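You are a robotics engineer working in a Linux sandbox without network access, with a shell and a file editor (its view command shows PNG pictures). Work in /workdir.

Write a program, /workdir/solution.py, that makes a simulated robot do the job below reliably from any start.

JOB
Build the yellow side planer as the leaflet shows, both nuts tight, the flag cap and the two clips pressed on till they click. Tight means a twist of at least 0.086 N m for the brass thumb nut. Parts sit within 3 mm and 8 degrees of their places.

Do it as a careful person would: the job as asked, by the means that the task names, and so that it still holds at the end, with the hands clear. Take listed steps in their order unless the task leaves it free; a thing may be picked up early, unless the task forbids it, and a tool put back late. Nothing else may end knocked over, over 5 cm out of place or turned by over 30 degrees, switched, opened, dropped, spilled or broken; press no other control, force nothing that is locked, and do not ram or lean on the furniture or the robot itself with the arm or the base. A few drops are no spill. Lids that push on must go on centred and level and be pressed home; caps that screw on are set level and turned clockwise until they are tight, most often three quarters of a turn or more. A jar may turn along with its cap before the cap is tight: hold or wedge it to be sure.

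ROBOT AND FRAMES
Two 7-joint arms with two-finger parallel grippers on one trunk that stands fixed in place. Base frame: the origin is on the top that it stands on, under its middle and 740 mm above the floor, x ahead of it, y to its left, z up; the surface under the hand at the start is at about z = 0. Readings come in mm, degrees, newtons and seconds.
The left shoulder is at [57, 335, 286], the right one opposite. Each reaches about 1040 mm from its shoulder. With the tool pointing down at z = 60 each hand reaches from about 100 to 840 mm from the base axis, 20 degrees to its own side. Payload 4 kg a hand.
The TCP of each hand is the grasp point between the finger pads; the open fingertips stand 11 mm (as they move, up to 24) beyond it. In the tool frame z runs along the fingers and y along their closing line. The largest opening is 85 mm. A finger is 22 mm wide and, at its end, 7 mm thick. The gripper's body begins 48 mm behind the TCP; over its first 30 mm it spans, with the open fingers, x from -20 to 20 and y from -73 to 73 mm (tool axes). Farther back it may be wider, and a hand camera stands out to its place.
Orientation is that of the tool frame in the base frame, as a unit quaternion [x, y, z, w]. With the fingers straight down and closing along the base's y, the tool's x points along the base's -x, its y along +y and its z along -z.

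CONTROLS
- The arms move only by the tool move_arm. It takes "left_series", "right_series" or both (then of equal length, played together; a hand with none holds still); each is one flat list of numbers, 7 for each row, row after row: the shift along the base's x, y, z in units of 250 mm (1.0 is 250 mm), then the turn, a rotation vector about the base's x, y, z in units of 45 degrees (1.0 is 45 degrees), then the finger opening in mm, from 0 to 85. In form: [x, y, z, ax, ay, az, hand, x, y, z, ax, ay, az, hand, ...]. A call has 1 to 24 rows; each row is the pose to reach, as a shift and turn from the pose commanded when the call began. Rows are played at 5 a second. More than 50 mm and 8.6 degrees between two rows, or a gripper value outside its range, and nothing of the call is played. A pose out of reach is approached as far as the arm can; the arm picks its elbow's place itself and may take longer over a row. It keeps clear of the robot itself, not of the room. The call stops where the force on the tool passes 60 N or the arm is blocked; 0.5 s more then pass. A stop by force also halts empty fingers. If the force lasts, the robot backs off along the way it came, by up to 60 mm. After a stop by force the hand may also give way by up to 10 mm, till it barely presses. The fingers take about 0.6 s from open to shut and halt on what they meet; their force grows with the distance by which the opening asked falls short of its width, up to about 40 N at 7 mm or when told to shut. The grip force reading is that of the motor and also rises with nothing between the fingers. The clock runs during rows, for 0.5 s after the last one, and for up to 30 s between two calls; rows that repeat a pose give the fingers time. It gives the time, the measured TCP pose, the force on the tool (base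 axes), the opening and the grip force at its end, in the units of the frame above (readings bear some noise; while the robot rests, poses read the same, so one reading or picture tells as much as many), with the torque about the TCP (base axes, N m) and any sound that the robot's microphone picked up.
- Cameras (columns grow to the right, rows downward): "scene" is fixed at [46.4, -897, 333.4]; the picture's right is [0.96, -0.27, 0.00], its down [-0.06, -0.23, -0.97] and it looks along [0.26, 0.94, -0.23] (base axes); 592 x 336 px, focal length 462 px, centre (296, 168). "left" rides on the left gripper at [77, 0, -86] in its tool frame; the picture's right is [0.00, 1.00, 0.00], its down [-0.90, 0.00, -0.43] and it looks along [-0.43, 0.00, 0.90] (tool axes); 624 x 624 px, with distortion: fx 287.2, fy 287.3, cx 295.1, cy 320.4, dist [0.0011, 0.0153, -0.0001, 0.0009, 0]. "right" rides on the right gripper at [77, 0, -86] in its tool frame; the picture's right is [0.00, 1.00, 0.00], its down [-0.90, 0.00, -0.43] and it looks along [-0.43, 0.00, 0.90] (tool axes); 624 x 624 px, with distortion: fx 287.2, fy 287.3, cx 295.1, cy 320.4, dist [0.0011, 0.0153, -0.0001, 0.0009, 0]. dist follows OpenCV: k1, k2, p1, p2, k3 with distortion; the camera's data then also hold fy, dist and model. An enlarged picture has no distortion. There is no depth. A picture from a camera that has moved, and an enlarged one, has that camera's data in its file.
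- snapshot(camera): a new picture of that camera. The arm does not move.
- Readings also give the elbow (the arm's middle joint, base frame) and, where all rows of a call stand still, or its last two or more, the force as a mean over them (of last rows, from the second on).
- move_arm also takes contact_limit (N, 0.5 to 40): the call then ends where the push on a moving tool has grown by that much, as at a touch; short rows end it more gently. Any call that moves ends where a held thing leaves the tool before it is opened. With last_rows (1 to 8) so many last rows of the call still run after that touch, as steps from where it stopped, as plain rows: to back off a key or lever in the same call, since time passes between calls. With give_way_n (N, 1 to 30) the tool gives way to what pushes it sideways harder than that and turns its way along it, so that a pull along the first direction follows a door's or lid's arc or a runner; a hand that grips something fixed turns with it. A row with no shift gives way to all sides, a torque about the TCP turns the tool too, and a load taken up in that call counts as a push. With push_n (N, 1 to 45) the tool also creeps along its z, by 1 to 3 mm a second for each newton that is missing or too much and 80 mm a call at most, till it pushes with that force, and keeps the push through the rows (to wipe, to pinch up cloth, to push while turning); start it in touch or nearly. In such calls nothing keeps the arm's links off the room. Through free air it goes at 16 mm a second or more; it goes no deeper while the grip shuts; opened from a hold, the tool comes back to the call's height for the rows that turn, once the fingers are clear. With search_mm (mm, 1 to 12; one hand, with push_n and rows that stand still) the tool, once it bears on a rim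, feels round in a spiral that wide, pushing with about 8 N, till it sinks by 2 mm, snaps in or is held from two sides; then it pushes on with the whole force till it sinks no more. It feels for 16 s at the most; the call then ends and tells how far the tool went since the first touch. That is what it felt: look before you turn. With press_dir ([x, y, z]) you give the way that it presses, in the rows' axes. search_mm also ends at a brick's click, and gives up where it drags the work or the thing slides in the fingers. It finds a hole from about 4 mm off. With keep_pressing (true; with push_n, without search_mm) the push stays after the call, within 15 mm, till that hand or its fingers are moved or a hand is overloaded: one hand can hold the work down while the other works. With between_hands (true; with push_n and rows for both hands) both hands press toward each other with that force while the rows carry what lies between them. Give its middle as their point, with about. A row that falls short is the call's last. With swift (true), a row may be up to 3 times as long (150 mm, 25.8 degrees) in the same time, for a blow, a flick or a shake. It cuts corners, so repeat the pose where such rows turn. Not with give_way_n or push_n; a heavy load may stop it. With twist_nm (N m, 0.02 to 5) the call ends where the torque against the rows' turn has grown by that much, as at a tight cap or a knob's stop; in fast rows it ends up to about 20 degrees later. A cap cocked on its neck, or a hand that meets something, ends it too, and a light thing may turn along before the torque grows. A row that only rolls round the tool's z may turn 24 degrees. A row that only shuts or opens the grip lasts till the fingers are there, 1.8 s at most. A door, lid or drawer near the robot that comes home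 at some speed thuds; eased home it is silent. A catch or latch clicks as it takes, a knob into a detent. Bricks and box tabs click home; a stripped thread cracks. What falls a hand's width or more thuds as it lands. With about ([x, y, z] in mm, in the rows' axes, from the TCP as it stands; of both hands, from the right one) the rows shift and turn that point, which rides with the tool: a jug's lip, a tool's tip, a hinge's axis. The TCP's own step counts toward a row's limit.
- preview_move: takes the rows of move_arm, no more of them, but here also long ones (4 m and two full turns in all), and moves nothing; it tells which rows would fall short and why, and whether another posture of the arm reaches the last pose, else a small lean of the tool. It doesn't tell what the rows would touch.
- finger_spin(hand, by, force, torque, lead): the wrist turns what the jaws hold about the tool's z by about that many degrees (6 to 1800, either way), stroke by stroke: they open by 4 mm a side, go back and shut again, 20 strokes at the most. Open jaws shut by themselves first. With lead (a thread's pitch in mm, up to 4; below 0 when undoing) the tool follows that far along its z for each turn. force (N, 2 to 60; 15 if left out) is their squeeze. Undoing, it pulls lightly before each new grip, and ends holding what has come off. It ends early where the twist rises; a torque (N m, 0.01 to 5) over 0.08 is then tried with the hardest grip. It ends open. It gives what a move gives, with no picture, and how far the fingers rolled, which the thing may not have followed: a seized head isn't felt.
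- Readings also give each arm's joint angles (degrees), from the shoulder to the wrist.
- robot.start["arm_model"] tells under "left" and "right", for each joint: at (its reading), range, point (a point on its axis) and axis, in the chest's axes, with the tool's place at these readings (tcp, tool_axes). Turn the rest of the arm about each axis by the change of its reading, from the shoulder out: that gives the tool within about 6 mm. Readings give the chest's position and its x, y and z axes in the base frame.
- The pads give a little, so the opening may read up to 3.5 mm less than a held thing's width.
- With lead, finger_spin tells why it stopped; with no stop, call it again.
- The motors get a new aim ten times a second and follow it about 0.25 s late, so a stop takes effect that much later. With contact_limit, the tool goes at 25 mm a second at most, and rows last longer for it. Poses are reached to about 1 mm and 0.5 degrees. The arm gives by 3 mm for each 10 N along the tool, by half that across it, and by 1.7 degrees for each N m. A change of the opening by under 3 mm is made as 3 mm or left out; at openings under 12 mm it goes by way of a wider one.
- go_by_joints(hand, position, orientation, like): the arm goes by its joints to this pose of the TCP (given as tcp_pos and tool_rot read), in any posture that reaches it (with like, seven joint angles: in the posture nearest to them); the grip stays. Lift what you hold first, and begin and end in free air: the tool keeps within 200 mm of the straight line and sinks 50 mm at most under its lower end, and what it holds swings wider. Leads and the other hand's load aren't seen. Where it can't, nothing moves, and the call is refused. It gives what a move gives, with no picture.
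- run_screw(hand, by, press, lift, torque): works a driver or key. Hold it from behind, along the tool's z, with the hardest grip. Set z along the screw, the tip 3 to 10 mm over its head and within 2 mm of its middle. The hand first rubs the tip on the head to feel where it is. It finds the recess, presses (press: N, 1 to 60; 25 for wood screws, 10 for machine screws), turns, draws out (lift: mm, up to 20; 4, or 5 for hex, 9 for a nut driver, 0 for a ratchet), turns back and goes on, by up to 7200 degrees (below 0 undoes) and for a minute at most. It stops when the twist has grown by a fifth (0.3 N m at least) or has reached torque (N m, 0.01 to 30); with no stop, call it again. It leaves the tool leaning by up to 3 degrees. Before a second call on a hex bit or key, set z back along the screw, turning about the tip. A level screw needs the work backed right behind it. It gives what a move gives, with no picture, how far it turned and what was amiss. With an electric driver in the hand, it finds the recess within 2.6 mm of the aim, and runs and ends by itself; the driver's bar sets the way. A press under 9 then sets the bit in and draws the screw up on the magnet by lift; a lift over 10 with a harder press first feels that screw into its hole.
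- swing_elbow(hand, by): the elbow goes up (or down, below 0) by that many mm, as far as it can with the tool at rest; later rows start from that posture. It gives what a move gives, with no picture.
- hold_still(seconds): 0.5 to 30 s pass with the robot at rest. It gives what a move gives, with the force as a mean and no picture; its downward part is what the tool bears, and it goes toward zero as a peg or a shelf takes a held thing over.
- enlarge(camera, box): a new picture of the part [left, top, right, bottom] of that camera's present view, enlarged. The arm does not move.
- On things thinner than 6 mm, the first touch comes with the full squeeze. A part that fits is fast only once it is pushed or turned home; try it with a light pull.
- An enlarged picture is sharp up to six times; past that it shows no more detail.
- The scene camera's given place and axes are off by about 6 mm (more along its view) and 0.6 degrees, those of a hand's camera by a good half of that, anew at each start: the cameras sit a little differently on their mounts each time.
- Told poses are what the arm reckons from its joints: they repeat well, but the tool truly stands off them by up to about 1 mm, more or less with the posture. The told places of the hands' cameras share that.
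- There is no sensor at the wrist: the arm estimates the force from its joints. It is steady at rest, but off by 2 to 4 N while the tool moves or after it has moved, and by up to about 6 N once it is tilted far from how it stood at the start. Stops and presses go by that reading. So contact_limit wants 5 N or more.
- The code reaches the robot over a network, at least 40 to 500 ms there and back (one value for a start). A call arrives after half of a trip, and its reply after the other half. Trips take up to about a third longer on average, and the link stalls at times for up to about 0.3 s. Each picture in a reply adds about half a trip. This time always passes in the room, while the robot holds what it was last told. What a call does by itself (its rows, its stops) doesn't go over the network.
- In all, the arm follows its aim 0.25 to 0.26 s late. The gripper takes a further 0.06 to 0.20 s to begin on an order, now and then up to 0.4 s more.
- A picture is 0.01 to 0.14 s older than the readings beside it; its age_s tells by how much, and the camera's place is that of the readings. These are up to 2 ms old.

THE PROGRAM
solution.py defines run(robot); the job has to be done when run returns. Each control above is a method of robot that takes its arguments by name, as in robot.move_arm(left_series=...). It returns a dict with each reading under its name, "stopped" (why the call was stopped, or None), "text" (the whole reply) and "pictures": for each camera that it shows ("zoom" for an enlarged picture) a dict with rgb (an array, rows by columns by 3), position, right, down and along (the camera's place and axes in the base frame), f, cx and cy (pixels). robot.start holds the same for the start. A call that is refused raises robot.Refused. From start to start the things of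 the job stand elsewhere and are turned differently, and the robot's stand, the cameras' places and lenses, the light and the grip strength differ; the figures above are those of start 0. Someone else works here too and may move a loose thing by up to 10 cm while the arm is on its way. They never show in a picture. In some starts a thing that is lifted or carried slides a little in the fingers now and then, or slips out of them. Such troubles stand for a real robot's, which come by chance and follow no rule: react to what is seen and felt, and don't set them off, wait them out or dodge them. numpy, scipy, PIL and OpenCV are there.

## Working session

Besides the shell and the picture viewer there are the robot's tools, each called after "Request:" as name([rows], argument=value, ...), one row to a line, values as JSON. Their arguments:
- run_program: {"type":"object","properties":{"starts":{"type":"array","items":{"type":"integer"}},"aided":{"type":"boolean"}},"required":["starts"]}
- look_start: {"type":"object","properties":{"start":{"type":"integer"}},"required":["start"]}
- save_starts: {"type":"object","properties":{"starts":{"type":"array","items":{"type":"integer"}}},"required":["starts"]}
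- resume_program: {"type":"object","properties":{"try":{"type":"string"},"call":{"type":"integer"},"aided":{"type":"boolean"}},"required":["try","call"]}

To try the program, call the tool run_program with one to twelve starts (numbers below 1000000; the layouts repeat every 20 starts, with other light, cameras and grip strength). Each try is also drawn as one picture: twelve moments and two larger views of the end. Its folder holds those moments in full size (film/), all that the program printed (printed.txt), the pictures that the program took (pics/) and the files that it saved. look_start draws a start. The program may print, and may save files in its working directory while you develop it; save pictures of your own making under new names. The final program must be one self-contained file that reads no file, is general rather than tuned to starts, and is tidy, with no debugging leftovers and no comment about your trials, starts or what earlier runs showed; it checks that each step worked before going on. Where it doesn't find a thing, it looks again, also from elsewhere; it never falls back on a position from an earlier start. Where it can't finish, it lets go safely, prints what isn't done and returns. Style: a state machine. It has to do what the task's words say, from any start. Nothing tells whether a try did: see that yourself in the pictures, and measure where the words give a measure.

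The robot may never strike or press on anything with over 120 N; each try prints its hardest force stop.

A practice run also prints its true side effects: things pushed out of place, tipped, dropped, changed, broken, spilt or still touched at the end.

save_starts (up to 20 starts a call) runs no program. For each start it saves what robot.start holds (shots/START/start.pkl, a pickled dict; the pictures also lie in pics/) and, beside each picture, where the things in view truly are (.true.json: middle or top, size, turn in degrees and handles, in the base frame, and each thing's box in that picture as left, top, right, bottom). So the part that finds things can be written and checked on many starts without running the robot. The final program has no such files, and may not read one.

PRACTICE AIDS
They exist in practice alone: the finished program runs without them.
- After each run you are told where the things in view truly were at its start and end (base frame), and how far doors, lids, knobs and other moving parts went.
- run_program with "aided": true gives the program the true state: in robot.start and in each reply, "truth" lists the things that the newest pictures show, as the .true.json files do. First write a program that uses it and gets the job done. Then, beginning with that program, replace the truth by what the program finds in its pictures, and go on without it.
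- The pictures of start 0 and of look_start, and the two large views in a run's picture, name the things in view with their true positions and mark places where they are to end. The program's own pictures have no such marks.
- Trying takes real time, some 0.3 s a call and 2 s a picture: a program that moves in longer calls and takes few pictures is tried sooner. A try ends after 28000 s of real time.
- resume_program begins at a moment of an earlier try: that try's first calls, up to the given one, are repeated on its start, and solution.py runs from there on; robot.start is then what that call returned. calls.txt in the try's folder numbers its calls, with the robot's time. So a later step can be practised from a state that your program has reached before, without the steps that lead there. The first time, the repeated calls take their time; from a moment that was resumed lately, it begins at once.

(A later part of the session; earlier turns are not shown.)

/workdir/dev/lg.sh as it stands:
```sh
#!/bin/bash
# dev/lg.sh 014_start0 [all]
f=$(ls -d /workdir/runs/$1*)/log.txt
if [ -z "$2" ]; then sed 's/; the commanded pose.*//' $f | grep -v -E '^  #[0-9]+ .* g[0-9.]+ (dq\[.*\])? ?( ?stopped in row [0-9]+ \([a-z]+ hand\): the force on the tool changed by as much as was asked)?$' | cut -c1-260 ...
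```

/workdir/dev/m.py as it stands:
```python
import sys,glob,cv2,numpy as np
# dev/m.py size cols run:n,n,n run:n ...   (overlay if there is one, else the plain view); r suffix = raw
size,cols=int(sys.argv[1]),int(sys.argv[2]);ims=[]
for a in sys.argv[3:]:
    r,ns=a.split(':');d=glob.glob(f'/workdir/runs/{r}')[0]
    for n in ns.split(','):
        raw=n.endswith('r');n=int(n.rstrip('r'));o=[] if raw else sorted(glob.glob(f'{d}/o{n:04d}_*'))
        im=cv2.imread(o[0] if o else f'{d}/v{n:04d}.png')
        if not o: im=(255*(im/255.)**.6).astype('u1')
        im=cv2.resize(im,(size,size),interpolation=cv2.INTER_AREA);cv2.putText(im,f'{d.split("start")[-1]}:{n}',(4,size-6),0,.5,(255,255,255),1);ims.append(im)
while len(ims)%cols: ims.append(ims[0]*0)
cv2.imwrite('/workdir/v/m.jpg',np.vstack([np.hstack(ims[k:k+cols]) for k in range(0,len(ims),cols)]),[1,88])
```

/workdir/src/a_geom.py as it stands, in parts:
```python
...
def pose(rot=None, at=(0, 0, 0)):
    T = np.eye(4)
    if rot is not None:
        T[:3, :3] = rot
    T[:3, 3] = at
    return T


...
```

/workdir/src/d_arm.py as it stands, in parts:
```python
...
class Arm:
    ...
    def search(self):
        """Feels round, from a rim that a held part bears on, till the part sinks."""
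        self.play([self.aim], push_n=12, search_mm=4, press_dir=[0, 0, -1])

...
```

Request:
run_program(starts=[0,21,24,25])

```text
start 0: the program ran to its end; ended at 1395 s after 525 calls; force stops 0; side effects: none; picture: runs/019_start0/film.png
truly, at the start (base frame, mm): ballast slug middle [190.0, 150.0, 9.0], turned -174.0 degrees; ballast slug middle [196.0, 221.0, 9.0], turned 10.0 degrees; ballast slug middle [282.0, 214.0, 27.0], turned 62.0 degrees; short foam float middle [335.0, 300.0, 27.0], turned -90.0 degrees; long foam float middle [335.0, 180.0, 27.0], turned -90.0 degrees; planer cover middle [448.0, 211.0, 33.0], turned 89.0 degrees; tow arm middle [472.0, -8.0, 48.0], turned -37.0 degrees; tail bracket middle [494.0, -303.0, 34.0], turned 35.0 degrees; strike flag middle [377.0, -294.0, 31.0], turned -180.0 degrees; red release clip middle [214.0, -39.0, 25.0], turned 115.0 degrees; blue release clip middle [284.0, -398.0, 25.0], turned 159.0 degrees; brass thumb nut middle [413.0, -118.0, 25.0], turned -86.0 degrees; brass thumb nut middle [212.0, -125.0, 25.0], turned 117.0 degrees; flag cap middle [152.0, -14.0, 6.0], turned 167.0 degrees; planer hull middle [330.0, -40.0, 39.0], turned -90.0 degrees; planer leaflet middle [638.0, -43.0, 133.0], turned -90.0 degrees
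truly, at the end (base frame, mm): ballast slug middle [299.0, -78.0, 31.0], turned 59.0 degrees; short foam float middle [344.0, 27.0, 31.0], turned -90.0 degrees; long foam float middle [344.0, -76.0, 31.0], turned -90.0 degrees; planer cover middle [330.0, -39.0, 47.0], turned -90.0 degrees; tow arm middle [343.0, 9.0, 74.0], turned -89.0 degrees; tail bracket middle [343.0, -129.0, 60.0], turned -92.0 degrees; strike flag middle [392.0, -78.0, 48.0], turned -90.0 degrees; red release clip middle [343.0, 29.0, 116.0], turned 89.0 degrees; blue release clip middle [435.0, 200.0, 25.0], turned -90.0 degrees; brass thumb nut middle [344.0, -9.0, 57.0], turned -106.0 degrees; brass thumb nut middle [343.0, -147.0, 57.0], turned 96.0 degrees; flag cap middle [338.0, -59.0, 60.0], turned 176.0 degrees
APPROACH: the cover is not where it was seen
Not done: blue clip
calls 525 pics 158 real 2128s cpu 64s

start 21: the program ran to its end; ended at 975 s after 376 calls; force stops 0; side effects: none; picture: runs/019_start21/film.png
truly, at the start (base frame, mm): ballast slug middle [319.0, 222.0, 27.0], turned -146.0 degrees; ballast slug middle [382.0, 238.0, 27.0], turned 179.0 degrees; ballast slug middle [272.0, 219.0, 27.0], turned -54.0 degrees; ballast slug middle [387.0, 270.0, 27.0], turned 113.0 degrees; short foam float middle [335.0, 350.0, 27.0], turned -90.0 degrees; long foam float middle [167.0, 275.0, 9.0], turned -108.0 degrees; planer cover middle [455.0, 255.0, 33.0], turned -90.0 degrees; tow arm middle [465.0, -63.0, 48.0], turned 58.0 degrees; tail bracket middle [509.0, -350.0, 34.0], turned 93.0 degrees; strike flag middle [377.0, -244.0, 31.0], turned -180.0 degrees; red release clip middle [198.0, -248.0, 18.0], turned -97.0 degrees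; blue release clip middle [167.0, -292.0, 7.0], turned -87.0 degrees; brass thumb nut middle [415.0, 44.0, 25.0], turned 72.0 degrees; brass thumb nut middle [195.0, -57.0, 7.0], turned -10.0 degrees; flag cap middle [200.0, -132.0, 6.0], turned -107.0 degrees; planer leaflet middle [627.0, 0.0, 133.0], turned -89.0 degrees
truly, at the end (base frame, mm): ballast slug middle [300.0, 20.0, 31.0], turned -143.0 degrees; ballast slug middle [299.0, -80.0, 31.0], turned 178.0 degrees; ballast slug middle [299.0, 70.0, 31.0], turned -58.0 degrees; ballast slug middle [299.0, -30.0, 31.0], turned 111.0 degrees; short foam float middle [343.0, 76.0, 31.0], turned -90.0 degrees; long foam float middle [344.0, -27.0, 31.0], turned 90.0 degrees; planer cover middle [331.0, 11.0, 47.0], turned -90.0 degrees; tow arm middle [344.0, 59.0, 74.0], turned -92.0 degrees; tail bracket middle [343.0, -80.0, 60.0], turned -90.0 degrees; strike flag middle [377.0, -244.0, 31.0], turned -180.0 degrees; red release clip middle [197.0, -248.0, 18.0], turned -97.0 degrees; blue release clip middle [167.0, -292.0, 7.0], turned -87.0 degrees; brass thumb nut middle [343.0, 40.0, 57.0], turned 62.0 degrees; brass thumb nut middle [195.0, -57.0, 7.0], turned -10.0 degrees; flag cap middle [200.0, -132.0, 6.0], turned -107.0 degrees
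== NO PLAN thumb nut 13s
CHOOSE: the thumb nut lies where no hand can take it
== NO PLAN thumb nut 13s
CHOOSE: the thumb nut lies where no hand can take it
== NO PLAN thumb nut 12s
CHOOSE: the thumb nut lies where no hand can take it
== NO PLAN thumb nut 13s
CHOOSE: the thumb nut lies where no hand can take it
== NO PLAN thumb nut 13s
CHOOSE: the thumb nut lies where no hand can take it
Not done: thumb nut, flag, flag cap, red clip, blue clip
calls 376 pics 130 real 1338s cpu 114s

start 24: the program ran to its end; ended at 1711 s after 588 calls; force stops 0; side effects: none; picture: runs/019_start24/film.png
truly, at the start (base frame, mm): ballast slug middle [273.0, 238.0, 27.0], turned 59.0 degrees; ballast slug middle [211.0, 276.0, 27.0], turned -62.0 degrees; short foam float middle [335.0, 300.0, 27.0], turned -90.0 degrees; long foam float middle [335.0, 180.0, 27.0], turned -90.0 degrees; planer cover middle [455.0, 205.0, 33.0], turned -90.0 degrees; tow arm middle [321.0, -199.0, 48.0], turned -4.0 degrees; tail bracket middle [315.0, -346.0, 34.0], turned -60.0 degrees; strike flag middle [376.0, -294.0, 31.0], turned -180.0 degrees; red release clip middle [178.0, -275.0, 7.0], turned 137.0 degrees; blue release clip middle [192.0, -380.0, 16.0], turned -117.0 degrees; brass thumb nut middle [400.0, 11.0, 25.0], turned -171.0 degrees; brass thumb nut middle [224.0, -164.0, 25.0], turned -176.0 degrees; flag cap middle [245.0, -196.0, 24.0], turned -54.0 degrees; planer leaflet middle [638.0, -84.0, 133.0], turned -90.0 degrees; planer hull middle [330.0, -40.0, 39.0], turned -90.0 degrees; planer project board middle [360.0, -40.0, 14.0], turned -90.0 degrees
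truly, at the end (base frame, mm): ballast slug middle [300.0, -79.0, 31.0], turned 55.0 degrees; ballast slug middle [298.0, 21.0, 31.0], turned -53.0 degrees; short foam float middle [342.0, 27.0, 31.0], turned -89.0 degrees; long foam float middle [343.0, -76.0, 31.0], turned -89.0 degrees; planer cover middle [330.0, -39.0, 47.0], turned -89.0 degrees; tow arm middle [342.0, 10.0, 74.0], turned -89.0 degrees; tail bracket middle [344.0, -129.0, 60.0], turned -89.0 degrees; strike flag middle [392.0, -77.0, 48.0], turned -89.0 degrees; red release clip middle [341.0, 29.0, 116.0], turned -89.0 degrees; blue release clip middle [344.0, -111.0, 88.0], turned 91.0 degrees; brass thumb nut middle [343.0, -9.0, 57.0], turned -119.0 degrees; brass thumb nut middle [344.0, -147.0, 57.0], turned 165.0 degrees
APPROACH: the thumb nut is not where it was seen
CHOOSE: no flag is to be seen
APPROACH: the flag is not where it was seen
The planer is built.
calls 588 pics 199 real 2489s cpu 80s

start 25: the program ran to its end; ended at 1493 s after 550 calls; force stops 0; side effects: none; picture: runs/019_start25/film.png
truly, at the start (base frame, mm): ballast slug middle [384.0, 283.0, 27.0], turned 97.0 degrees; ballast slug middle [180.0, 300.0, 9.0], turned -161.0 degrees; ballast slug middle [355.0, 204.0, 27.0], turned -2.0 degrees; ballast slug middle [242.0, 319.0, 27.0], turned 128.0 degrees; short foam float middle [151.0, 186.0, 9.0], turned 10.0 degrees; long foam float middle [258.0, 198.0, 27.0], turned -179.0 degrees; planer cover middle [455.0, 255.0, 33.0], turned -90.0 degrees; tow arm middle [479.0, -161.0, 48.0], turned -73.0 degrees; tail bracket middle [494.0, -247.0, 34.0], turned -165.0 degrees; strike flag middle [376.0, -244.0, 31.0], turned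 -180.0 degrees; red release clip middle [237.0, -49.0, 25.0], turned -130.0 degrees; blue release clip middle [149.0, -337.0, 7.0], turned 162.0 degrees; brass thumb nut middle [448.0, -18.0, 25.0], turned 57.0 degrees; brass thumb nut middle [183.0, -94.0, 7.0], turned -51.0 degrees; flag cap middle [201.0, -247.0, 6.0], turned -35.0 degrees; planer hull middle [330.0, 10.0, 39.0], turned -90.0 degrees
truly, at the end (base frame, mm): ballast slug middle [297.0, -79.0, 31.0], turned 98.0 degrees; ballast slug middle [298.0, -28.0, 31.0], turned -3.0 degrees; long foam float middle [342.0, -28.0, 31.0], turned -91.0 degrees; planer cover middle [330.0, 10.0, 47.0], turned -91.0 degrees; tow arm middle [344.0, 59.0, 74.0], turned -91.0 degrees; tail bracket middle [341.0, -80.0, 60.0], turned -92.0 degrees; strike flag middle [391.0, -30.0, 48.0], turned -92.0 degrees; red release clip middle [345.0, 78.0, 116.0], turned 88.0 degrees; blue release clip middle [342.0, -62.0, 88.0], turned 89.0 degrees; brass thumb nut middle [344.0, 40.0, 57.0], turned 42.0 degrees; brass thumb nut middle [341.0, -98.0, 57.0], turned -84.0 degrees; flag cap middle [338.0, -10.0, 60.0], turned -38.0 degrees
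RELEASE: the left arm was stopped: it fell short
RELEASE: the long foam float is not on its seat
GRASP: the right arm was stopped: stopped in row 2 (right hand): the held thing left the tool; the commanded pose is now the measured one
APPROACH: the blue clip is not where it was seen
The planer is built.
calls 550 pics 176 real 2328s cpu 86s
```

```bash
cd /workdir; dev/lg.sh 019_start0 | awk '/== long foam/{f=1} f' | grep -v -E "^\[(GRASP|CARRY|APPROACH|CHOOSE)" | cut -c1-200
```

```text
== long foam [335.4 179.5  26.8] up[ 0. -0.  1.] l c0.9 lean 0/0 w49/61 g0.0   1s
   confirm#132 long foam [334.7 179.9  26.5] up[ 0. -0.  1.] s0.99 f0.79 v1.00 w2.15 d[-0.7  0.3 -0.4 -0.3  0.  -0.1]
   feel#134 free d[-0.1  0.  -0.2 -0.1  0.  -0.3] F[ 0.2  0.1 -0.8]
   inhand#137 d[-0.2  0.   0.8 -0.  -0.4  0.1] s0.98 n258 w41.9 0.1s
[INSERT #138 t342]
   base#139 d[-0.4  0.1  0.  -0.   0.  -0.3] s0.99/0.99 n171
   inhand#140 d[ 0.1  0.  -0.3 -0.   0.2  0. ] s0.97 n258 w41.9 0.1s
   feel#142 free d[ 0.1 -0.4 -0.8 -0.2 -0.   0.2] F[-1.3 -0.5 -0.8]
   inhand#143 d[ 0.1  0.  -0.1  0.   0.1  0. ] s0.97 n259 w41.9 0.1s
[RELEASE #143 t346]
   seat#146 long foam  d[ 0.2 -0.4  0.4 -0.1 -0.1 -0.1] s0.99 n306
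== short foam[335.9 299.   27. ] up[ 0. -0.  1.] l c0.7 lean 0/0 w49/61 g0.4   1s
   confirm#150 short foam[334.4 300.   26.6] up[-0.  0.  1.] s0.97 f0.89 v1.00 w2.28 d[-1.5  1.1 -0.4  0.5  0.1 -0. ]
   feel#152 free d[ 0.3 -0.1  0.2 -0.   0.  -0. ] F[-0.5  0.4  0.3]
   inhand#155 d[ 0.1 -0.   0.3  0.1 -0.6  0.1] s0.93 n128 w43.1 0.1s
[INSERT #156 t373]
   base#157 d[-0.6  0.   0.2  0.   0.  -0. ] s0.99/0.99 n143
   inhand#158 d[ 0.1  0.  -0.  -0.  -0.   0. ] s0.85 n128 w43.1 0.1s
   feel#160 free d[ 0.2 -0.3  1.3 -0.  -0.  -0.2] F[-1.4  1.7  1.3]
   inhand#161 d[ -1.8   0.   -1.5   0.  -13.7  -0.1] s0.96 n127 w43.1 0.5s
   base#163 d[-0.5 -0.5  0.1  0.   0.  -0.1] s0.99/0.99 n142
   inhand#164 d[-0.1 -0.2 -0.6 -0.2 -9.1 -0.1] s0.80 n127 w43.1 0.5s
   feel#166 free d[-0.2  0.7  0.8 -0.1 -0.1  0.1] F[-0.2  0.7 -1.1]
   inhand#167 d[ 0.  -0.  -0.6  0.  -1.2  0. ] s0.82 n150 w43.1 0.1s
[RELEASE #167 t385]
   seat#170 short foam d[-0.  -0.3  1.3 -2.6  0.3  0. ] s0.92 n176
[INSPECT #170 t388]
   base#174 d[ 1.1 -0.6 -0.3  0.  -0.   0. ] s0.99/0.99 n327
   seat#175 slug d[-0.2 -0.  -0.4  0.1 -0.3  0. ] s0.91 n68
   seat#176 slug d[ 0.   0.3 -0.8 -0.5  0.3  0. ] s0.85 n67
   seat#177 slug d[-0.1  0.3 -0.3 -0.7  0.  -0. ] s0.82 n67
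   seat#178 slug d[-0.1 -0.1 -0.6 -0.1 -0.1 -0. ] s0.86 n66
   seat#179 long foam  d[ 0.   0.  -0.5  0.1 -0.4 -0.1] s1.00 n306
   seat#180 short foam d[-0.5 -0.  -0.3 -0.2 -0.5 -0.1] s0.99 n176
== cover[448.1 209.9  33.3] up[0. 0. 1.] l c0.9 lean 0/0 w10/22 g0.0   0s
   confirm#184 cover[447.4 210.6  32.8] up[ 0. -0.  1.] s0.98 f0.26 v0.99 w1.46 UNSURE d[-0.6  0.8 -0.5  0.3 -0.1 -0. ]
APPROACH: the cover is not where it was seen
[RECOVER #184 t424]
[SURVEY #184 t424]
   id#189 cover[448.3 210.1  33.3] up[0. 0. 1.] s0.96 f0.81 v1.00 w2.13 0.5s
   id#190 tow arm[472.2  -8.6  47.3] up[ 0. -0.  1.] s0.98 f0.74 v1.00 w2.05 2.0s
   id#195 tail brack[ 493.6 -302.8   32.9] up[-0.  0.  1.] s0.91 f0.86 v1.00 w2.13 2.1s
   surveyed; missing {'cover': 1} clutter 1
== cover[448.3 210.1  33.3] up[0. 0. 1.] l c0.9 lean 0/0 w10/22 g0.0   0s
   confirm#223 cover[447.9 210.9  32.7] up[-0.  0.  1.] s0.99 f0.33 v0.98 w1.55 d[-0.4  0.8 -0.5  0.2 -0.2  0. ]
   feel#225 free d[-0.3 -0.3  0.2  0.   0.3 -0.2] F[0.5 1.  0.9]
   inhand#228 d[ 0.   0.6  0.1  0.1 -0.5  0.3] s0.98 n193 w9.9 0.1s
[INSERT #231 t632]
   base#233 d[-0.4  0.5  0.   0.   0.   0.1] s0.99/0.99 n165
   inhand#235 d[ 0.   0.1  0.3  0.2  0.2 -0. ] s0.97 n193 w9.9 0.1s
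   feel#237 free d[ 0.2 -0.1  1.7  0.  -0.  -0.2] F[-0.9  0.9  4.6]
   inhand#238 d[-0.  -0.   0.1  0.1  0.1 -0.1] s0.98 n169 w9.9 0.1s
[RELEASE #238 t641]
   seat#241 cover d[-0.2  0.2 -1.4  0.1 -0.1  0.1] s0.96 n258
== tow arm[472.2  -8.6  47.3] up[ 0. -0.  1.] l c0.3 lean 0/0 w12/24 g0.0   0s
   confirm#245 tow arm[471.8  -7.9  47.2] up[0. 0. 1.] s0.89 f0.85 v1.00 w2.15 d[-0.5  0.7 -0.2  0.1  0.1 -0.1]
   feel#247 free d[0.2 0.3 0.1 0.  0.1 0. ] F[-0.4 -0.2 -0.2]
   inhand#250 d[-0.3  0.3  0.1 -0.  -0.3  0.3] s0.94 n202 w12.1 0.1s
[INSERT #251 t667]
   base#252 d[-0.4 -0.2 -0.7 -0.  -0.   0.1] s0.99/0.99 n204
   inhand#253 d[-0.1 -0.   0.1  0.1  0.   0. ] s0.97 n203 w12.1 0.1s
   feel#255 hit d[ 0.4 -0.2  2.9  0.1 -0.  -0.1] F[ 0.1  0.4 -0.2]
   inhand#256 d[-0.1 -0.   0.1  0.   0.1 -0. ] s0.92 n186 w12.1 0.1s
[RELEASE #256 t672]
   seat#259 tow arm d[ 0.6  0.  -0.1  0.1 -0.1  0. ] s0.93 n245
== tail brack[ 493.6 -302.8   32.9] up[-0.  0.  1.] r c0.5 lean 0/0 w12/30 g0.0   0s
   confirm#264 tail brack[ 494.  -303.    32.7] up[-0. -0.  1.] s0.90 f0.92 v1.00 w2.24 d[ 0.3 -0.1 -0.2  0.1 -0.1  0.1]
   feel#266 free d[-0.3  0.4 -0.5  0.  -0.  -0.1] F[-0.9  2.8 -1.6]
   inhand#269 d[-0.1 -0.2  0.   0.1  0.  -0.3] s0.97 n206 w12.1 0.1s
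[INSERT #271 t705]
   base#272 d[ 1.2 -0.1 -1.   0.  -0.   0.3] s0.96/0.96 n141
   inhand#273 d[-0.   0.1  0.1 -0.   0.   0.1] s0.98 n206 w12.1 0.1s
   feel#275 hit d[ 0.1  0.4  3.4 -0.1 -0.1  0.1] F[-0.3  1.6 -0.3]
   inhand#276 d[-0.2  0.   0.1 -0.   0.3  0. ] s0.97 n183 w12.1 0.1s
[RELEASE #276 t710]
   seat#279 tail brack d[ 0.3  0.4  0.6 -0.3 -0.1  0. ] s0.98 n239
== thumb nut[ 412.  -118.3   24.3] up[0. 0. 1.] r c0.3 lean 0/0 w18/30 g0.2   2s
   confirm#283 thumb nut[ 413.6 -117.9   24.3] up[ 0. -0.  1.] s0.85 f0.95 v1.00 w2.22 d[ 1.6  0.4  0.1 -0.  -0.  -0.2]
   feel#285 free d[-0.4 -0.2  0.1 -0.2  0.1 -0.1] F[ 1.9  0.4 -0.9]
   inhand#288 d[-0.1  0.  -0.1  0.   0.   0. ] s0.96 n95 w17.1 0.0s
[INSERT #289 t732]
   base#290 d[ 0.  -0.1 -0.9 -0.  -0.   0. ] s0.98/0.98 n188
   inhand#291 d[ 0.  -0.  -0.1  0.  -0.1  0. ] s0.94 n95 w17.1 0.0s
   feel#293 hit d[ 0.5  0.1  8.1  0.2 -0.2 -0.2] F[-0.2  1.  -0.5]
   inhand#294 d[ 0.  0. -0.  0. -0.  0.] s0.93 n94 w17.1 0.1s
[SCREW #294 t736]
  #309 t839 finger r {'by': 60.0, 'force': 15, 'torque': 0.18, 'lead': 0.8} p[342.7  -9.9  78.3] F[0.5 1.2 0.4] M[-0.27, 0.18, -0.01] w27.9 g0.1  fingers rolled: 60.0 | strokes: 1
  #311 t848 finger r {'by': 60.0, 'force': 15, 'torque': 0.18, 'lead': 0.8} p[343.2 -10.4  78. ] F[ 0.9  0.1 -0.9] M[-0.21, 0.2, 0.07] w26.4 g0.1  fingers rolled: 60.0 | strokes: 1
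  #313 t858 finger r {'by': 60.0, 'force': 15, 'torque': 0.18, 'lead': 0.8} p[343.5  -9.8  77.9] F[ 0.1  0.4 -1.7] M[0.0, 0.11, -0.07] w26.4 g0.1  fingers rolled: 60.0 | strokes: 1
  #315 t867 finger r {'by': 60.0, 'force': 15, 'torque': 0.18, 'lead': 0.8} p[343.1 -10.3  77.8] F[ 0.3 -0.1 -0.9] M[-0.04, 0.08, -0.02] w27.6 g0.0  fingers rolled: 60.0 | strokes: 1
  #317 t876 finger r {'by': 60.0, 'force': 15, 'torque': 0.18, 'lead': 0.8} p[343.  -10.4  77.9] F[ 1.   1.1 -2.4] M[-0.14, 0.1, -0.09] w26.4 g0.1  fingers rolled: 60.0 | strokes: 1
  #319 t886 finger r {'by': 60.0, 'force': 15, 'torque': 0.18, 'lead': 0.8} p[343.  -10.   77.7] F[-0.3  1.6 -1.3] M[-0.27, 0.03, -0.02] w26.4 g0.0  fingers rolled: 60.0 | strokes: 1
  #321 t895 finger r {'by': 60.0, 'force': 15, 'torque': 0.18, 'lead': 0.8} p[343.5  -9.9  77.5] F[-1.1  1.2 -2.2] M[-0.27, -0.12, -0.12] w27.6 g0.0  fingers rolled: 60.0 | strokes: 1
  #323 t910 finger r {'by': 60.0, 'force': 15, 'torque': 0.18, 'lead': 0.8} p[343.7 -10.1  77.5] F[ 0.   1.3 -1.6] M[-0.29, 0.09, -0.2] w26.4 g0.0  fingers rolled: 21.0 | strokes: 2 | stopped: the twi
  #325 t924 finger r {'by': 60.0, 'force': 15, 'torque': 0.18, 'lead': 0.8} p[344.   -9.9  77.8] F[ 0.   0.3 -0.8] M[-0.35, -0.04, -0.14] w26.4 g0.0  fingers rolled: 2.0 | strokes: 2 | stopped: the tw
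[RELEASE #325 t924]
   base#328 d[ 0.3 -0.2 -1.  -0.1 -0.   0.9] s0.99/0.99 n248
   seat#329 thumb nut d[ 0.4  0.2  1.6 -0.3  0.5 -0. ] s0.89 n121
== thumb nut[ 211.4 -124.2   24.3] up[-0. -0.  1.] l c0.3 lean 0/0 w18/30 g0.2   1s
   confirm#334 thumb nut[ 212.  -124.4   24.3] up[0. 0. 1.] s0.86 f0.93 v1.00 w2.21 d[ 0.5 -0.2  0.   0.  -0.  -0.4]
   feel#336 free d[-0.1  0.3 -0.3 -0.   0.  -0.1] F[ 0.4 -0.1  0.7]
   inhand#339 d[-0.1  0.1  0.1  0.   0.  -0. ] s0.94 n111 w17.7 0.1s
[INSERT #340 t953]
   base#341 d[ 0.2  0.4 -1.   0.  -0.  -0.3] s0.99/0.99 n93
   inhand#342 d[-0. -0.  0.  0. -0. -0.] s0.95 n111 w17.7 0.1s
   feel#344 hit d[-0.3  0.1  8.4  0.1  0.1  0.2] F[-0.8 -0.3 -0.1]
   inhand#345 d[-0.  0.  0. -0. -0.  0.] s0.95 n111 w17.7 0.1s
[SCREW #345 t957]
  #360 t1064 finger l {'by': 60.0, 'force': 15, 'torque': 0.18, 'lead': 0.8} p[ 342.7 -147.9   76.9] F[0.  0.5 1. ] M[-0.11, 0.05, -0.06] w26.4 g0.1  fingers rolled: 60.0 | strokes: 1
  #362 t1073 finger l {'by': 60.0, 'force': 15, 'torque': 0.18, 'lead': 0.8} p[ 342.7 -147.9   77.4] F[ 0.2  0.2 -0.1] M[-0.13, 0.03, 0.17] w26.4 g0.0  fingers rolled: 60.0 | strokes: 1
  #364 t1082 finger l {'by': 60.0, 'force': 15, 'torque': 0.18, 'lead': 0.8} p[ 342.6 -148.1   76.4] F[ 0.4 -1.2 -0.3] M[0.05, -0.03, 0.04] w27.6 g0.1  fingers rolled: 60.0 | strokes: 1
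  #366 t1091 finger l {'by': 60.0, 'force': 15, 'torque': 0.18, 'lead': 0.8} p[ 343.2 -148.8   77. ] F[ 0.3 -0.5  0.1] M[-0.14, 0.0, -0.03] w26.4 g0.1  fingers rolled: 60.0 | strokes: 1
  #368 t1101 finger l {'by': 60.0, 'force': 15, 'torque': 0.18, 'lead': 0.8} p[ 342.9 -147.2   76.7] F[ 0.1 -1.   0. ] M[0.01, -0.06, 0.02] w26.4 g0.0  fingers rolled: 60.0 | strokes: 1
  #370 t1110 finger l {'by': 60.0, 'force': 15, 'torque': 0.18, 'lead': 0.8} p[ 343.1 -147.9   76.5] F[-0.9 -0.6  1.3] M[0.02, -0.14, 0.0] w27.6 g0.0  fingers rolled: 60.0 | strokes: 1
  #372 t1120 finger l {'by': 60.0, 'force': 15, 'torque': 0.18, 'lead': 0.8} p[ 342.8 -147.9   76. ] F[ 0.2  0.1 -0.9] M[-0.16, -0.07, 0.1] w27.3 g0.0  fingers rolled: 60.0 | strokes: 1
  #374 t1135 finger l {'by': 60.0, 'force': 15, 'torque': 0.18, 'lead': 0.8} p[ 342.8 -148.3   76.3] F[-0.7 -0.4 -0.5] M[0.0, -0.15, -0.06] w26.7 g0.1  fingers rolled: 11.0 | strokes: 2 | stopped: the
  #376 t1148 finger l {'by': 60.0, 'force': 15, 'torque': 0.18, 'lead': 0.8} p[ 344.2 -148.    75.9] F[ 0.5  0.2 -0.1] M[-0.16, -0.03, -0.03] w27.3 g0.0  fingers rolled: 2.0 | strokes: 2 | stopped: th
[RELEASE #376 t1148]
   base#379 d[ 1.8  0.5  1.4 -0.1  0.1  0.2] s0.71/0.71 n148
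   seat#380 thumb nut d[-1.2 -0.5  2.3  0.9 -1.2  0. ] s0.73 n131
== flag[ 374.  -292.6   29.5] up[-0. -0.  1.] r c0.7 lean 1/0 w16/28 g0.2   0s
   confirm#385 flag[ 377.5 -293.4   29.2] up[-0. -0.  1.] s0.93 f0.87 v1.00 w2.28 d[ 3.2 -0.7 -0.1  0.2 -0.   0.3]
   feel#387 free d[ 0.2  0.3 -0.2 -0.4 -0.2  0.1] F[ 0.2  1.4 -1.5]
   inhand#390 d[-0.7 -0.   0.5 -0.   0.4  0.5] s0.98 n333 w16.1 0.1s
[INSERT #392 t1180]
   base#393 d[-2.1  1.  -1.4  0.  -0.1 -0.3] s0.95/0.65 n238
   inhand#394 d[-0.1  0.   0.   0.1  0.  -0. ] s0.98 n334 w16.1 0.1s
   feel#396 hit d[-0.3 -0.1  3.4  0.   0.1 -0.1] F[ 0.6 -0.5 -0.1]
   inhand#397 d[ 0.  -0.   0.  -0.  -0.4  0. ] s0.98 n309 w16.1 0.1s
[RELEASE #397 t1185]
   seat#400 flag d[ 0.1  0.  -1.5  3.   0.8 -0.3] s0.92 n257
== flag cap[152.1 -13.1   6. ] up[ 0. -0.  1.] l c0.3 lean 0/0 w14/26 g0.2   1s
   confirm#405 flag cap[151.9 -13.1   6. ] up[0. 0. 1.] s0.95 f0.86 v1.00 w2.20 d[-0.1 -0.  -0.   0.   0.  -0.9]
   feel#407 free d[ 0.2  0.5 -0.2 -0.   0.   0.2] F[1.1 0.  0.6]
   inhand#410 d[ 0.   0.   0.3  0.  -0.4 -0. ] s0.97 n106 w13.6 0.1s
[INSERT #411 t1214]
   base#412 d[-0.3 -0.1 -0.7  0.   0.  -0.4] s0.96/0.96 n232
   inhand#413 d[-0.1  0.   0.1  0.1 -0.1  0. ] s0.98 n106 w13.6 0.1s
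   feel#415 hit d[-0.4 -0.3  4.2  0.2  0.1  0.2] F[-0.2 -0.5  1.5]
   inhand#416 d[-0.  -0.   0.1  0.   0.1  0. ] s0.97 n106 w13.6 0.1s
[PRESS #416 t1218]
  #422 t1227 move_a3 l  p[337.  -58.9  82. ] F[-5.4  5.7 28. ] M[0.19, 0.08, 0.07] w13.6 g40.4  heard: snap
[RELEASE #423 t1228]
   base#426 d[ 0.1  0.1 -0.7  0.   0.  -0. ] s0.97/0.97 n252
   seat#427 flag cap d[-0.1 -0.5  0.6  0.3 -0.   0. ] s0.90 n122
== red clip[213.5 -38.5  24.9] up[-1.  0. -0.] r c3.6 lean 30/60 w15/27 g0.2   0s
   confirm#432 red clip[214.1 -38.6  24.8] up[-1.  0. -0.] s0.93 f0.97 v1.00 w2.20 d[ 0.7 -0.2 -0.1 -0.1  0.   0.3]
   feel#434 free d[ 0.1  0.2  0.3  0.1 -0.1  0.2] F[0.2 1.4 0.8]
   inhand#437 d[-0.3  0.  -0.1 -0.   0.3  0. ] s0.96 n147 w14.9 0.1s
[INSERT #439 t1266]
   base#440 d[-1.1 -0.5 -1.7 -0.1  0.2  0.2] s0.95/0.95 n185
   inhand#441 d[-0.   0.  -0.  -0.   0.1  0.1] s0.93 n147 w14.9 0.1s
   feel#443 hit d[-0.5  0.6 10.8  0.2  0.2 -0.3] F[-1.3  1.2 -1.1]
   inhand#444 d[-0. -0. -0.  0. -0. -0.] s0.93 n134 w14.9 0.1s
  #445 t1274 move_a1 r {'push_n': 12, 'search_mm': 4, 'press_dir': [0, 0, -1]} p[321.5  29.5 122.9] F[-0.9  2.2  0.9] M[-0.33, 0.01, -0.32] w14.9 g39.8  the right tool went since the first touch: [-0.
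   inhand#446 d[ 0. -0. -0.  0. -0. -0.] s0.95 n135 w14.9 0.1s
[PRESS #446 t1274]
  #450 t1280 move_a3 r  p[320.8  29.4 121.2] F[-5.  -0.8 19.7] M[-0.29, -0.03, -0.22] w14.9 g39.7  heard: snap
[RELEASE #451 t1281]
   base#454 d[-0.1  0.1 -1.6 -0.   0.2 -0.2] s0.95/0.95 n189
   seat#455 red clip d[-0.5 -0.1  0.9  0.  -0.6 -0.1] s0.91 n194
== blue clip[ 283.3 -398.    25.1] up[-1.  0. -0.] r c3.9 lean 32/60 w15/33 g0.2   0s
   confirm#459 blue clip[ 284.2 -397.5   25.1] up[-1.  0. -0.] s0.90 f0.88 v1.00 w2.18 d[ 1.1  0.4 -0.1  0.  -0.1  0.5]
   feel#461 free d[-0.4 -0.3  0.3 -0.   0.3 -0.1] F[ 2.2  1.7 -0.9]
   inhand#464 d[ 0.3 -0.2  0.4  0.6  0.2 -0.7] s0.96 n150 w15.2 0.1s
[SET_ASIDE #466 t1315]
   inhand#467 d[-0.1 -0.   0.1  0.  -0.   0. ] s0.95 n151 w15.2 0.1s
   feel#469 free d[-0.   0.3  2.3  0.  -0.1 -0.1] F[-1.5  0.2  1.5]
== blue clip[434.8 200.3  25.9] up[-1.  0.  0.] r c3.9 lean 30/60 w15/27 g0.2   0s
   confirm#473 blue clip[434.9 200.8  25.9] up[-1.  0. -0.] s0.89 f0.89 v1.00 w2.21 d[ 0.2  0.4 -0.1 -0.  -0.1 -0.2]
   feel#475 free d[ 0.2 -0.4 -0.1  0.1 -0.1  0.3] F[-0.8  0.6  0.7]
   inhand#478 d[-0.2  0.1  0.4 -0.1  0.7  0.1] s0.95 n147 w14.9 0.1s
[SET_ASIDE #479 t1331]
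   inhand#480 d[-0.2  0.   0.2 -0.   0.3  0. ] s0.96 n147 w14.9 0.1s
   feel#482 free d[ 0.   0.4  1.5  0.1 -0.2 -0.1] F[-0.7  0.4  1.3]
== blue clip[434.8 200.3  25.9] up[-1.  0.  0.] r c3.9 lean 30/60 w15/27 g0.2   0s
   confirm#486 blue clip[434.8 201.   25.8] up[-1.  0. -0.] s0.90 f0.89 v1.00 w2.21 d[ 0.   0.6 -0.1 -0.  -0.1  0. ]
   feel#488 free d[ 0.3  0.1 -0.7 -0.   0.3  0.1] F[ 0.1  2.3 -0.9]
   inhand#491 d[-0.1  0.1  0.5 -0.1  0.9  0.1] s0.94 n148 w14.9 0.1s
[SET_ASIDE #492 t1348]
   inhand#493 d[-0.2  0.   0.2 -0.   0.4  0. ] s0.94 n147 w14.9 0.1s
   feel#495 free d[ 0.6  0.1  1.7  0.2 -0.  -0.1] F[-0.1  1.5  1. ]
== blue clip[434.8 200.3  25.9] up[-1.  0.  0.] r c3.9 lean 30/60 w15/27 g0.2   0s
   confirm#499 blue clip[435.3 200.8  25.8] up[-1.  0. -0.] s0.90 f0.89 v1.00 w2.21 d[ 0.6  0.4 -0.1 -0.  -0.1  0.1]
   feel#501 free d[ 0.3 -0.2  0.5 -0.1  0.2  0. ] F[ 1.   2.4 -0.4]
   inhand#504 d[-0.3 -0.   0.3  0.2  0.7 -0.2] s0.93 n147 w14.9 0.1s
[SET_ASIDE #505 t1365]
   inhand#506 d[-0.2 -0.   0.2  0.   0.4 -0. ] s0.95 n148 w14.9 0.1s
   feel#508 free d[ 0.3  0.4  1.4  0.2 -0.2 -0.2] F[-1.6  1.9  1.3]
== blue clip[434.8 200.3  25.9] up[-1.  0.  0.] r c3.9 lean 30/60 w15/27 g0.2   0s
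   confirm#512 blue clip[435.1 200.3  25.9] up[-1. -0. -0.] s0.89 f0.90 v1.00 w2.20 d[ 0.3 -0.  -0.1  0.  -0.1  0. ]
   feel#514 free d[ 0.4 -0.2 -0.2 -0.2  0.3 -0.1] F[-0.6 -0.4  0. ]
   inhand#517 d[-0.2  0.   0.5  0.1  0.8 -0.1] s0.93 n146 w14.9 0.1s
[SET_ASIDE #518 t1381]
   inhand#519 d[-0.2 -0.   0.2  0.   0.5 -0. ] s0.94 n146 w14.9 0.1s
   feel#521 free d[ 0.1 -0.   1.6  0.1 -0.2  0. ] F[-0.7  0.   1.1]
[FINISH #523 t1387]
Not done: blue clip
```

```bash
cd /workdir && cat > dev/sm.py <<'EOF'
# dev/sm.py run : only the remarkable lines of each log
import sys,glob,re
for d in sorted(sum([glob.glob(f'/workdir/runs/{a}*') for a in sys.argv[1:] if a[0]!='-'],[])):
    print('#####',d.split('/')[-1]); plan=''; shown=True
    for l in open(d+'/log.txt').read().split('\n'):
        l=re.sub(r'; the commanded pose.*','',l); out=False
        if l.startswith('== '):
            plan=l; shown=False; m=re.search(r' c([\d.]+) ',l); out='VIA' in l or 'NO PLAN' in l or 'skew' in l or '-p' in sys.argv
            if out: print(l[:170]); shown=True
            continue
        s=re.search(r' s([01]\.\d\d)',l); s=float(s.group(1)) if s else 1
        dd=re.search(r' d\[([^\]]*)\]',l); dd=[float(x) for x in dd.group(1).split()] if dd else [0]*6
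        if re.match(r'[A-Z_]+: |Not done|The planer|\w*Error|Traceback|  File|\[SET_ASIDE',l): out=True
        elif 'surveyed' in l: out='missing {}' not in l
        elif l.startswith('   confirm'): out='UNSURE' in l or s<.62 or max(map(abs,dd[:3]))>5
        elif l.startswith('   inhand'): out=s<.75 or max(map(abs,dd[:3]))>1.5 or max(map(abs,dd[3:]))>3
        elif l.startswith('   base'): out=max(s,float(l.split('/')[1][:4]))<.88 or int(l.split(' n')[-1])<70
        elif l.startswith('   seat'): out='BAD' in l or s<.75 or max(map(abs,dd[:2]))>1.5 or abs(dd[2])>2.8
        elif 'search_mm' in l: l=l.split(' p[')[0][:14]+' SEARCH '+l.split('since the first touch:')[-1][:110]; out=True
        elif l.startswith('  #'): out=bool(re.search(r'heard: (?!snap)|left the tool|short|reach|blocked|passed|cracks',l)); l=re.sub(r' F\[.* w',' w',l)
        if out:
            if not shown: print(plan[:150]); shown=True
            print(l[:210])
EOF
python3 dev/sm.py 019_start2; python3 dev/m.py 400 4 019_start0:184,379,161,164
```

```text
##### 019_start21
== short foam[334.9 348.7  27. ] up[ 0. -0.  1.] l c0.7 lean 0/0 w49/61 g0.4   1s
   inhand#173 d[ -3.4  -0.   -2.3  -0.2 -19.4   0.1] s0.95 n129 w42.0 0.5s
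   inhand#176 d[-0.2 -0.1 -1.  -0.2 -7.6 -0. ] s0.80 n128 w42.0 0.5s
   inhand#179 d[ 0.3 -0.2 -2.  -0.1 -1.9 -0.1] s0.88 n149 w42.0 0.5s
== NO PLAN thumb nut 13s
CHOOSE: the thumb nut lies where no hand can take it
== NO PLAN thumb nut 13s
CHOOSE: the thumb nut lies where no hand can take it
== NO PLAN thumb nut 12s
CHOOSE: the thumb nut lies where no hand can take it
== NO PLAN thumb nut 13s
CHOOSE: the thumb nut lies where no hand can take it
== NO PLAN thumb nut 13s
CHOOSE: the thumb nut lies where no hand can take it
Not done: thumb nut, flag, flag cap, red clip, blue clip
##### 019_start24
   surveyed; missing {'flag': 1} clutter 1
== slug[151.2 217.1   9. ] up[ 0. -0.  1.] r c0.5 lean 0/0 w15/27 g0.0   2s
   inhand#114 d[ 1.7 -0.1  0.1  0.4  1.2  0. ] s0.95 n117 w14.9 0.5s
== long foam [333.7 180.5  26.9] up[-0.  0.  1.] l c0.9 lean 0/0 w49/61 g0.0   1s
  #151 t398 move_a1 l  p[335.3 180.4  50.9] w44.9 g2.8  stopped in row 1 (left hand): the held thing left the tool
== short foam[333.3 299.9  27. ] up[ 0. -0.  1.] l c0.7 lean 0/0 w49/61 g0.4   1s
   inhand#177 d[ -3.   -0.   -2.2  -0.6 -17.6  -0.8] s0.93 n137 w43.9 0.5s
   inhand#180 d[ 0.3  0.1 -1.2 -0.7 -8.4  0.6] s0.80 n167 w43.7 0.5s
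   inhand#183 d[ 0.  -0.2 -2.   0.4 -2.3 -0.1] s0.86 n151 w43.7 0.5s
== thumb nut[ 392.2 -239.2   34.9] up[-1. -0. -0.] l c6.0 lean 38/53 w18/30 g0.2 VIA [449.3 275.2  18. ] up[0. 0. 1.]  2s
   confirm#308 thumb nut[ 393.8 -239.3   32.2] up[ 0. -0.  1.] s0.49 f0.77 v1.00 w1.59 UNSURE d[  -4.6   -1.    -9.   125.    21.6 -125.1]
APPROACH: the thumb nut is not where it was seen
   surveyed; missing {'flag': 1} clutter 1
== thumb nut[ 224.6 -164.1   24.3] up[-0. -0.  1.] l c0.5 lean 0/0 w18/30 g0.2   1s
  #365 t1008 m SEARCH  [-0.3, 3.4, -0.3] | stopped in row 1 (left hand): it sank and bears again, or is held from two sides
CHOOSE: no flag is to be seen
== flag[ 377.2 -293.1   29.8] up[-0. -0.  1.] r c0.6 lean 1/0 w16/28 g0.2   0s
   confirm#434 flag[ 376.8 -291.8   29.2] up[-0. -0.  1.] s0.92 f0.18 v1.00 w1.28 UNSURE d[-0.3  1.3 -0.2  0.3 -0.1 -0.1]
APPROACH: the flag is not where it was seen
   surveyed; missing {'flag': 1} clutter 1
== blue clip[ 184.2 -394.3    7.5] up[ 0.  1. -0.] r c3.7 lean 28/30 w14/26 g0.9 VIA [452.4 189.8  25.9] up[0. 1. 0.]  1s
[SET_ASIDE #549 t1639]
== blue clip[434.3 200.2  26. ] up[0. 1. 0.] r c4.8 lean 30/60 w14/26 g0.9   0s
The planer is built.
##### 019_start25
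== slug[384.8 281.9  27. ] up[-0. -0.  1.] l c0.1 lean 0/0 w15/27 g0.0   4s
  #67 t247 mov SEARCH  [-0.2, 3.9, -0.7]
RELEASE: the left arm was stopped: it fell short
== slug[242.9 318.6  27. ] up[ 0. -0.  1.] l c0.9 lean 20/20 w15/27 g0.0   2s
   inhand#129 d[-0.8  0.   1.8  0.1  1.1 -0. ] s0.89 n136 w14.8 0.6s
== long foam [258.6 196.9  27.1] up[0. 0. 1.] l c1.3 lean 10/10 w49/61 g0.0   1s
   inhand#173 d[-2.6  0.3 -1.8  0.2 -5.6  0.6] s0.90 n306 w43.2 0.7s
  #178 t466 move_a3 l {'contact_limit': 8.0} p[342.2 -26.4  59.6] w43.2 g2.9  stopped in row 3 (left hand): the held thing left the tool
   inhand#179 d[ 0.5 -0.1  1.  -0.2 -5.   0.3] s0.84 n260 w43.2 0.7s
   seat#182 BAD long foam  d[ 0.2 -0.1  5.  -5.1  0.6 -0.2] s0.85 n306
RELEASE: the long foam float is not on its seat
== long foam [342.4 -31.   34.9] up[-0.   0.1  1. ] l c1.6 lean 5/0 w49/57 g0.0   0s
   inhand#209 d[ 0.8 -0.  -1.4  0.2 -4.7 -0. ] s0.95 n279 w43.9 0.6s
== short foam[152.2 185.2   9.1] up[0. 0. 1.] r c1.0 lean 0/0 w49/61 g0.4   1s
  #221 t579 move_a4 r  p[162.1 186.8  41.5] w43.9 g2.6  stopped in row 2 (right hand): the held thing left the tool
GRASP: the right arm was stopped: stopped in row 2 (right hand): the held thing left the tool
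== thumb nut[183.4 -94.4   6.3] up[-0.  0.  1.] l c0.3 lean 0/0 w18/30 g0.2   1s
   base#370 d[ 0.1 -1.3 -0.3  0.1 -0.1 -0.1] s0.85/0.76 n169
== blue clip[ 149.8 -337.8    8. ] up[-1.   0.1 -0. ] l c5.2 lean 17/10 w42/54 g2.2 VIA [424.7 216.4  25.9] up[-1.  0.  0.]  1s
   confirm#490 blue clip[ 161.3 -340.2    7.5] up[-1.   0.1 -0. ] s0.12 f0.01 v1.00 w0.19 UNSURE d[ -2.1  22.7  -0.1  -0.7   0.9 -86.5]
APPROACH: the blue clip is not where it was seen
== blue clip[ 147.8 -422.2    7.5] up[-1.   0.1 -0. ] r c3.1 lean 28/30 w15/33 g0.2 VIA [424.7 216.4  25.9] up[-1.  0.  0.]  1s
[SET_ASIDE #510 t1416]
   inhand#511 d[-1.7 -0.1  1.5 -0.4 -1.5 -0.3] s0.92 n151 w15.8 0.7s
== blue clip[435.1 234.5  25.9] up[-1.  0.  0.] l c3.3 lean 30/60 w15/27 g0.2   0s
   base#528 d[-0.6  0.8 -0.9  0.  -0.   0. ] s0.84/0.84 n145
The planer is built.
```

View /workdir/v/m.jpg

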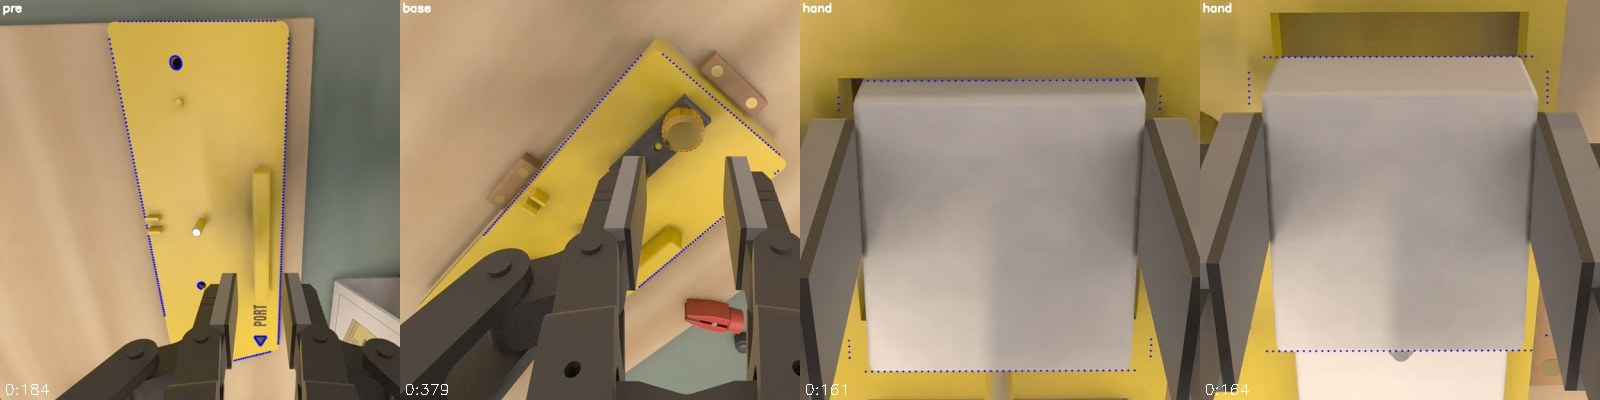

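```bash
cd /workdir && python3 dev/m.py 500 3 019_start0:150,155,158,157,170,167
```

```text
(no output)
```

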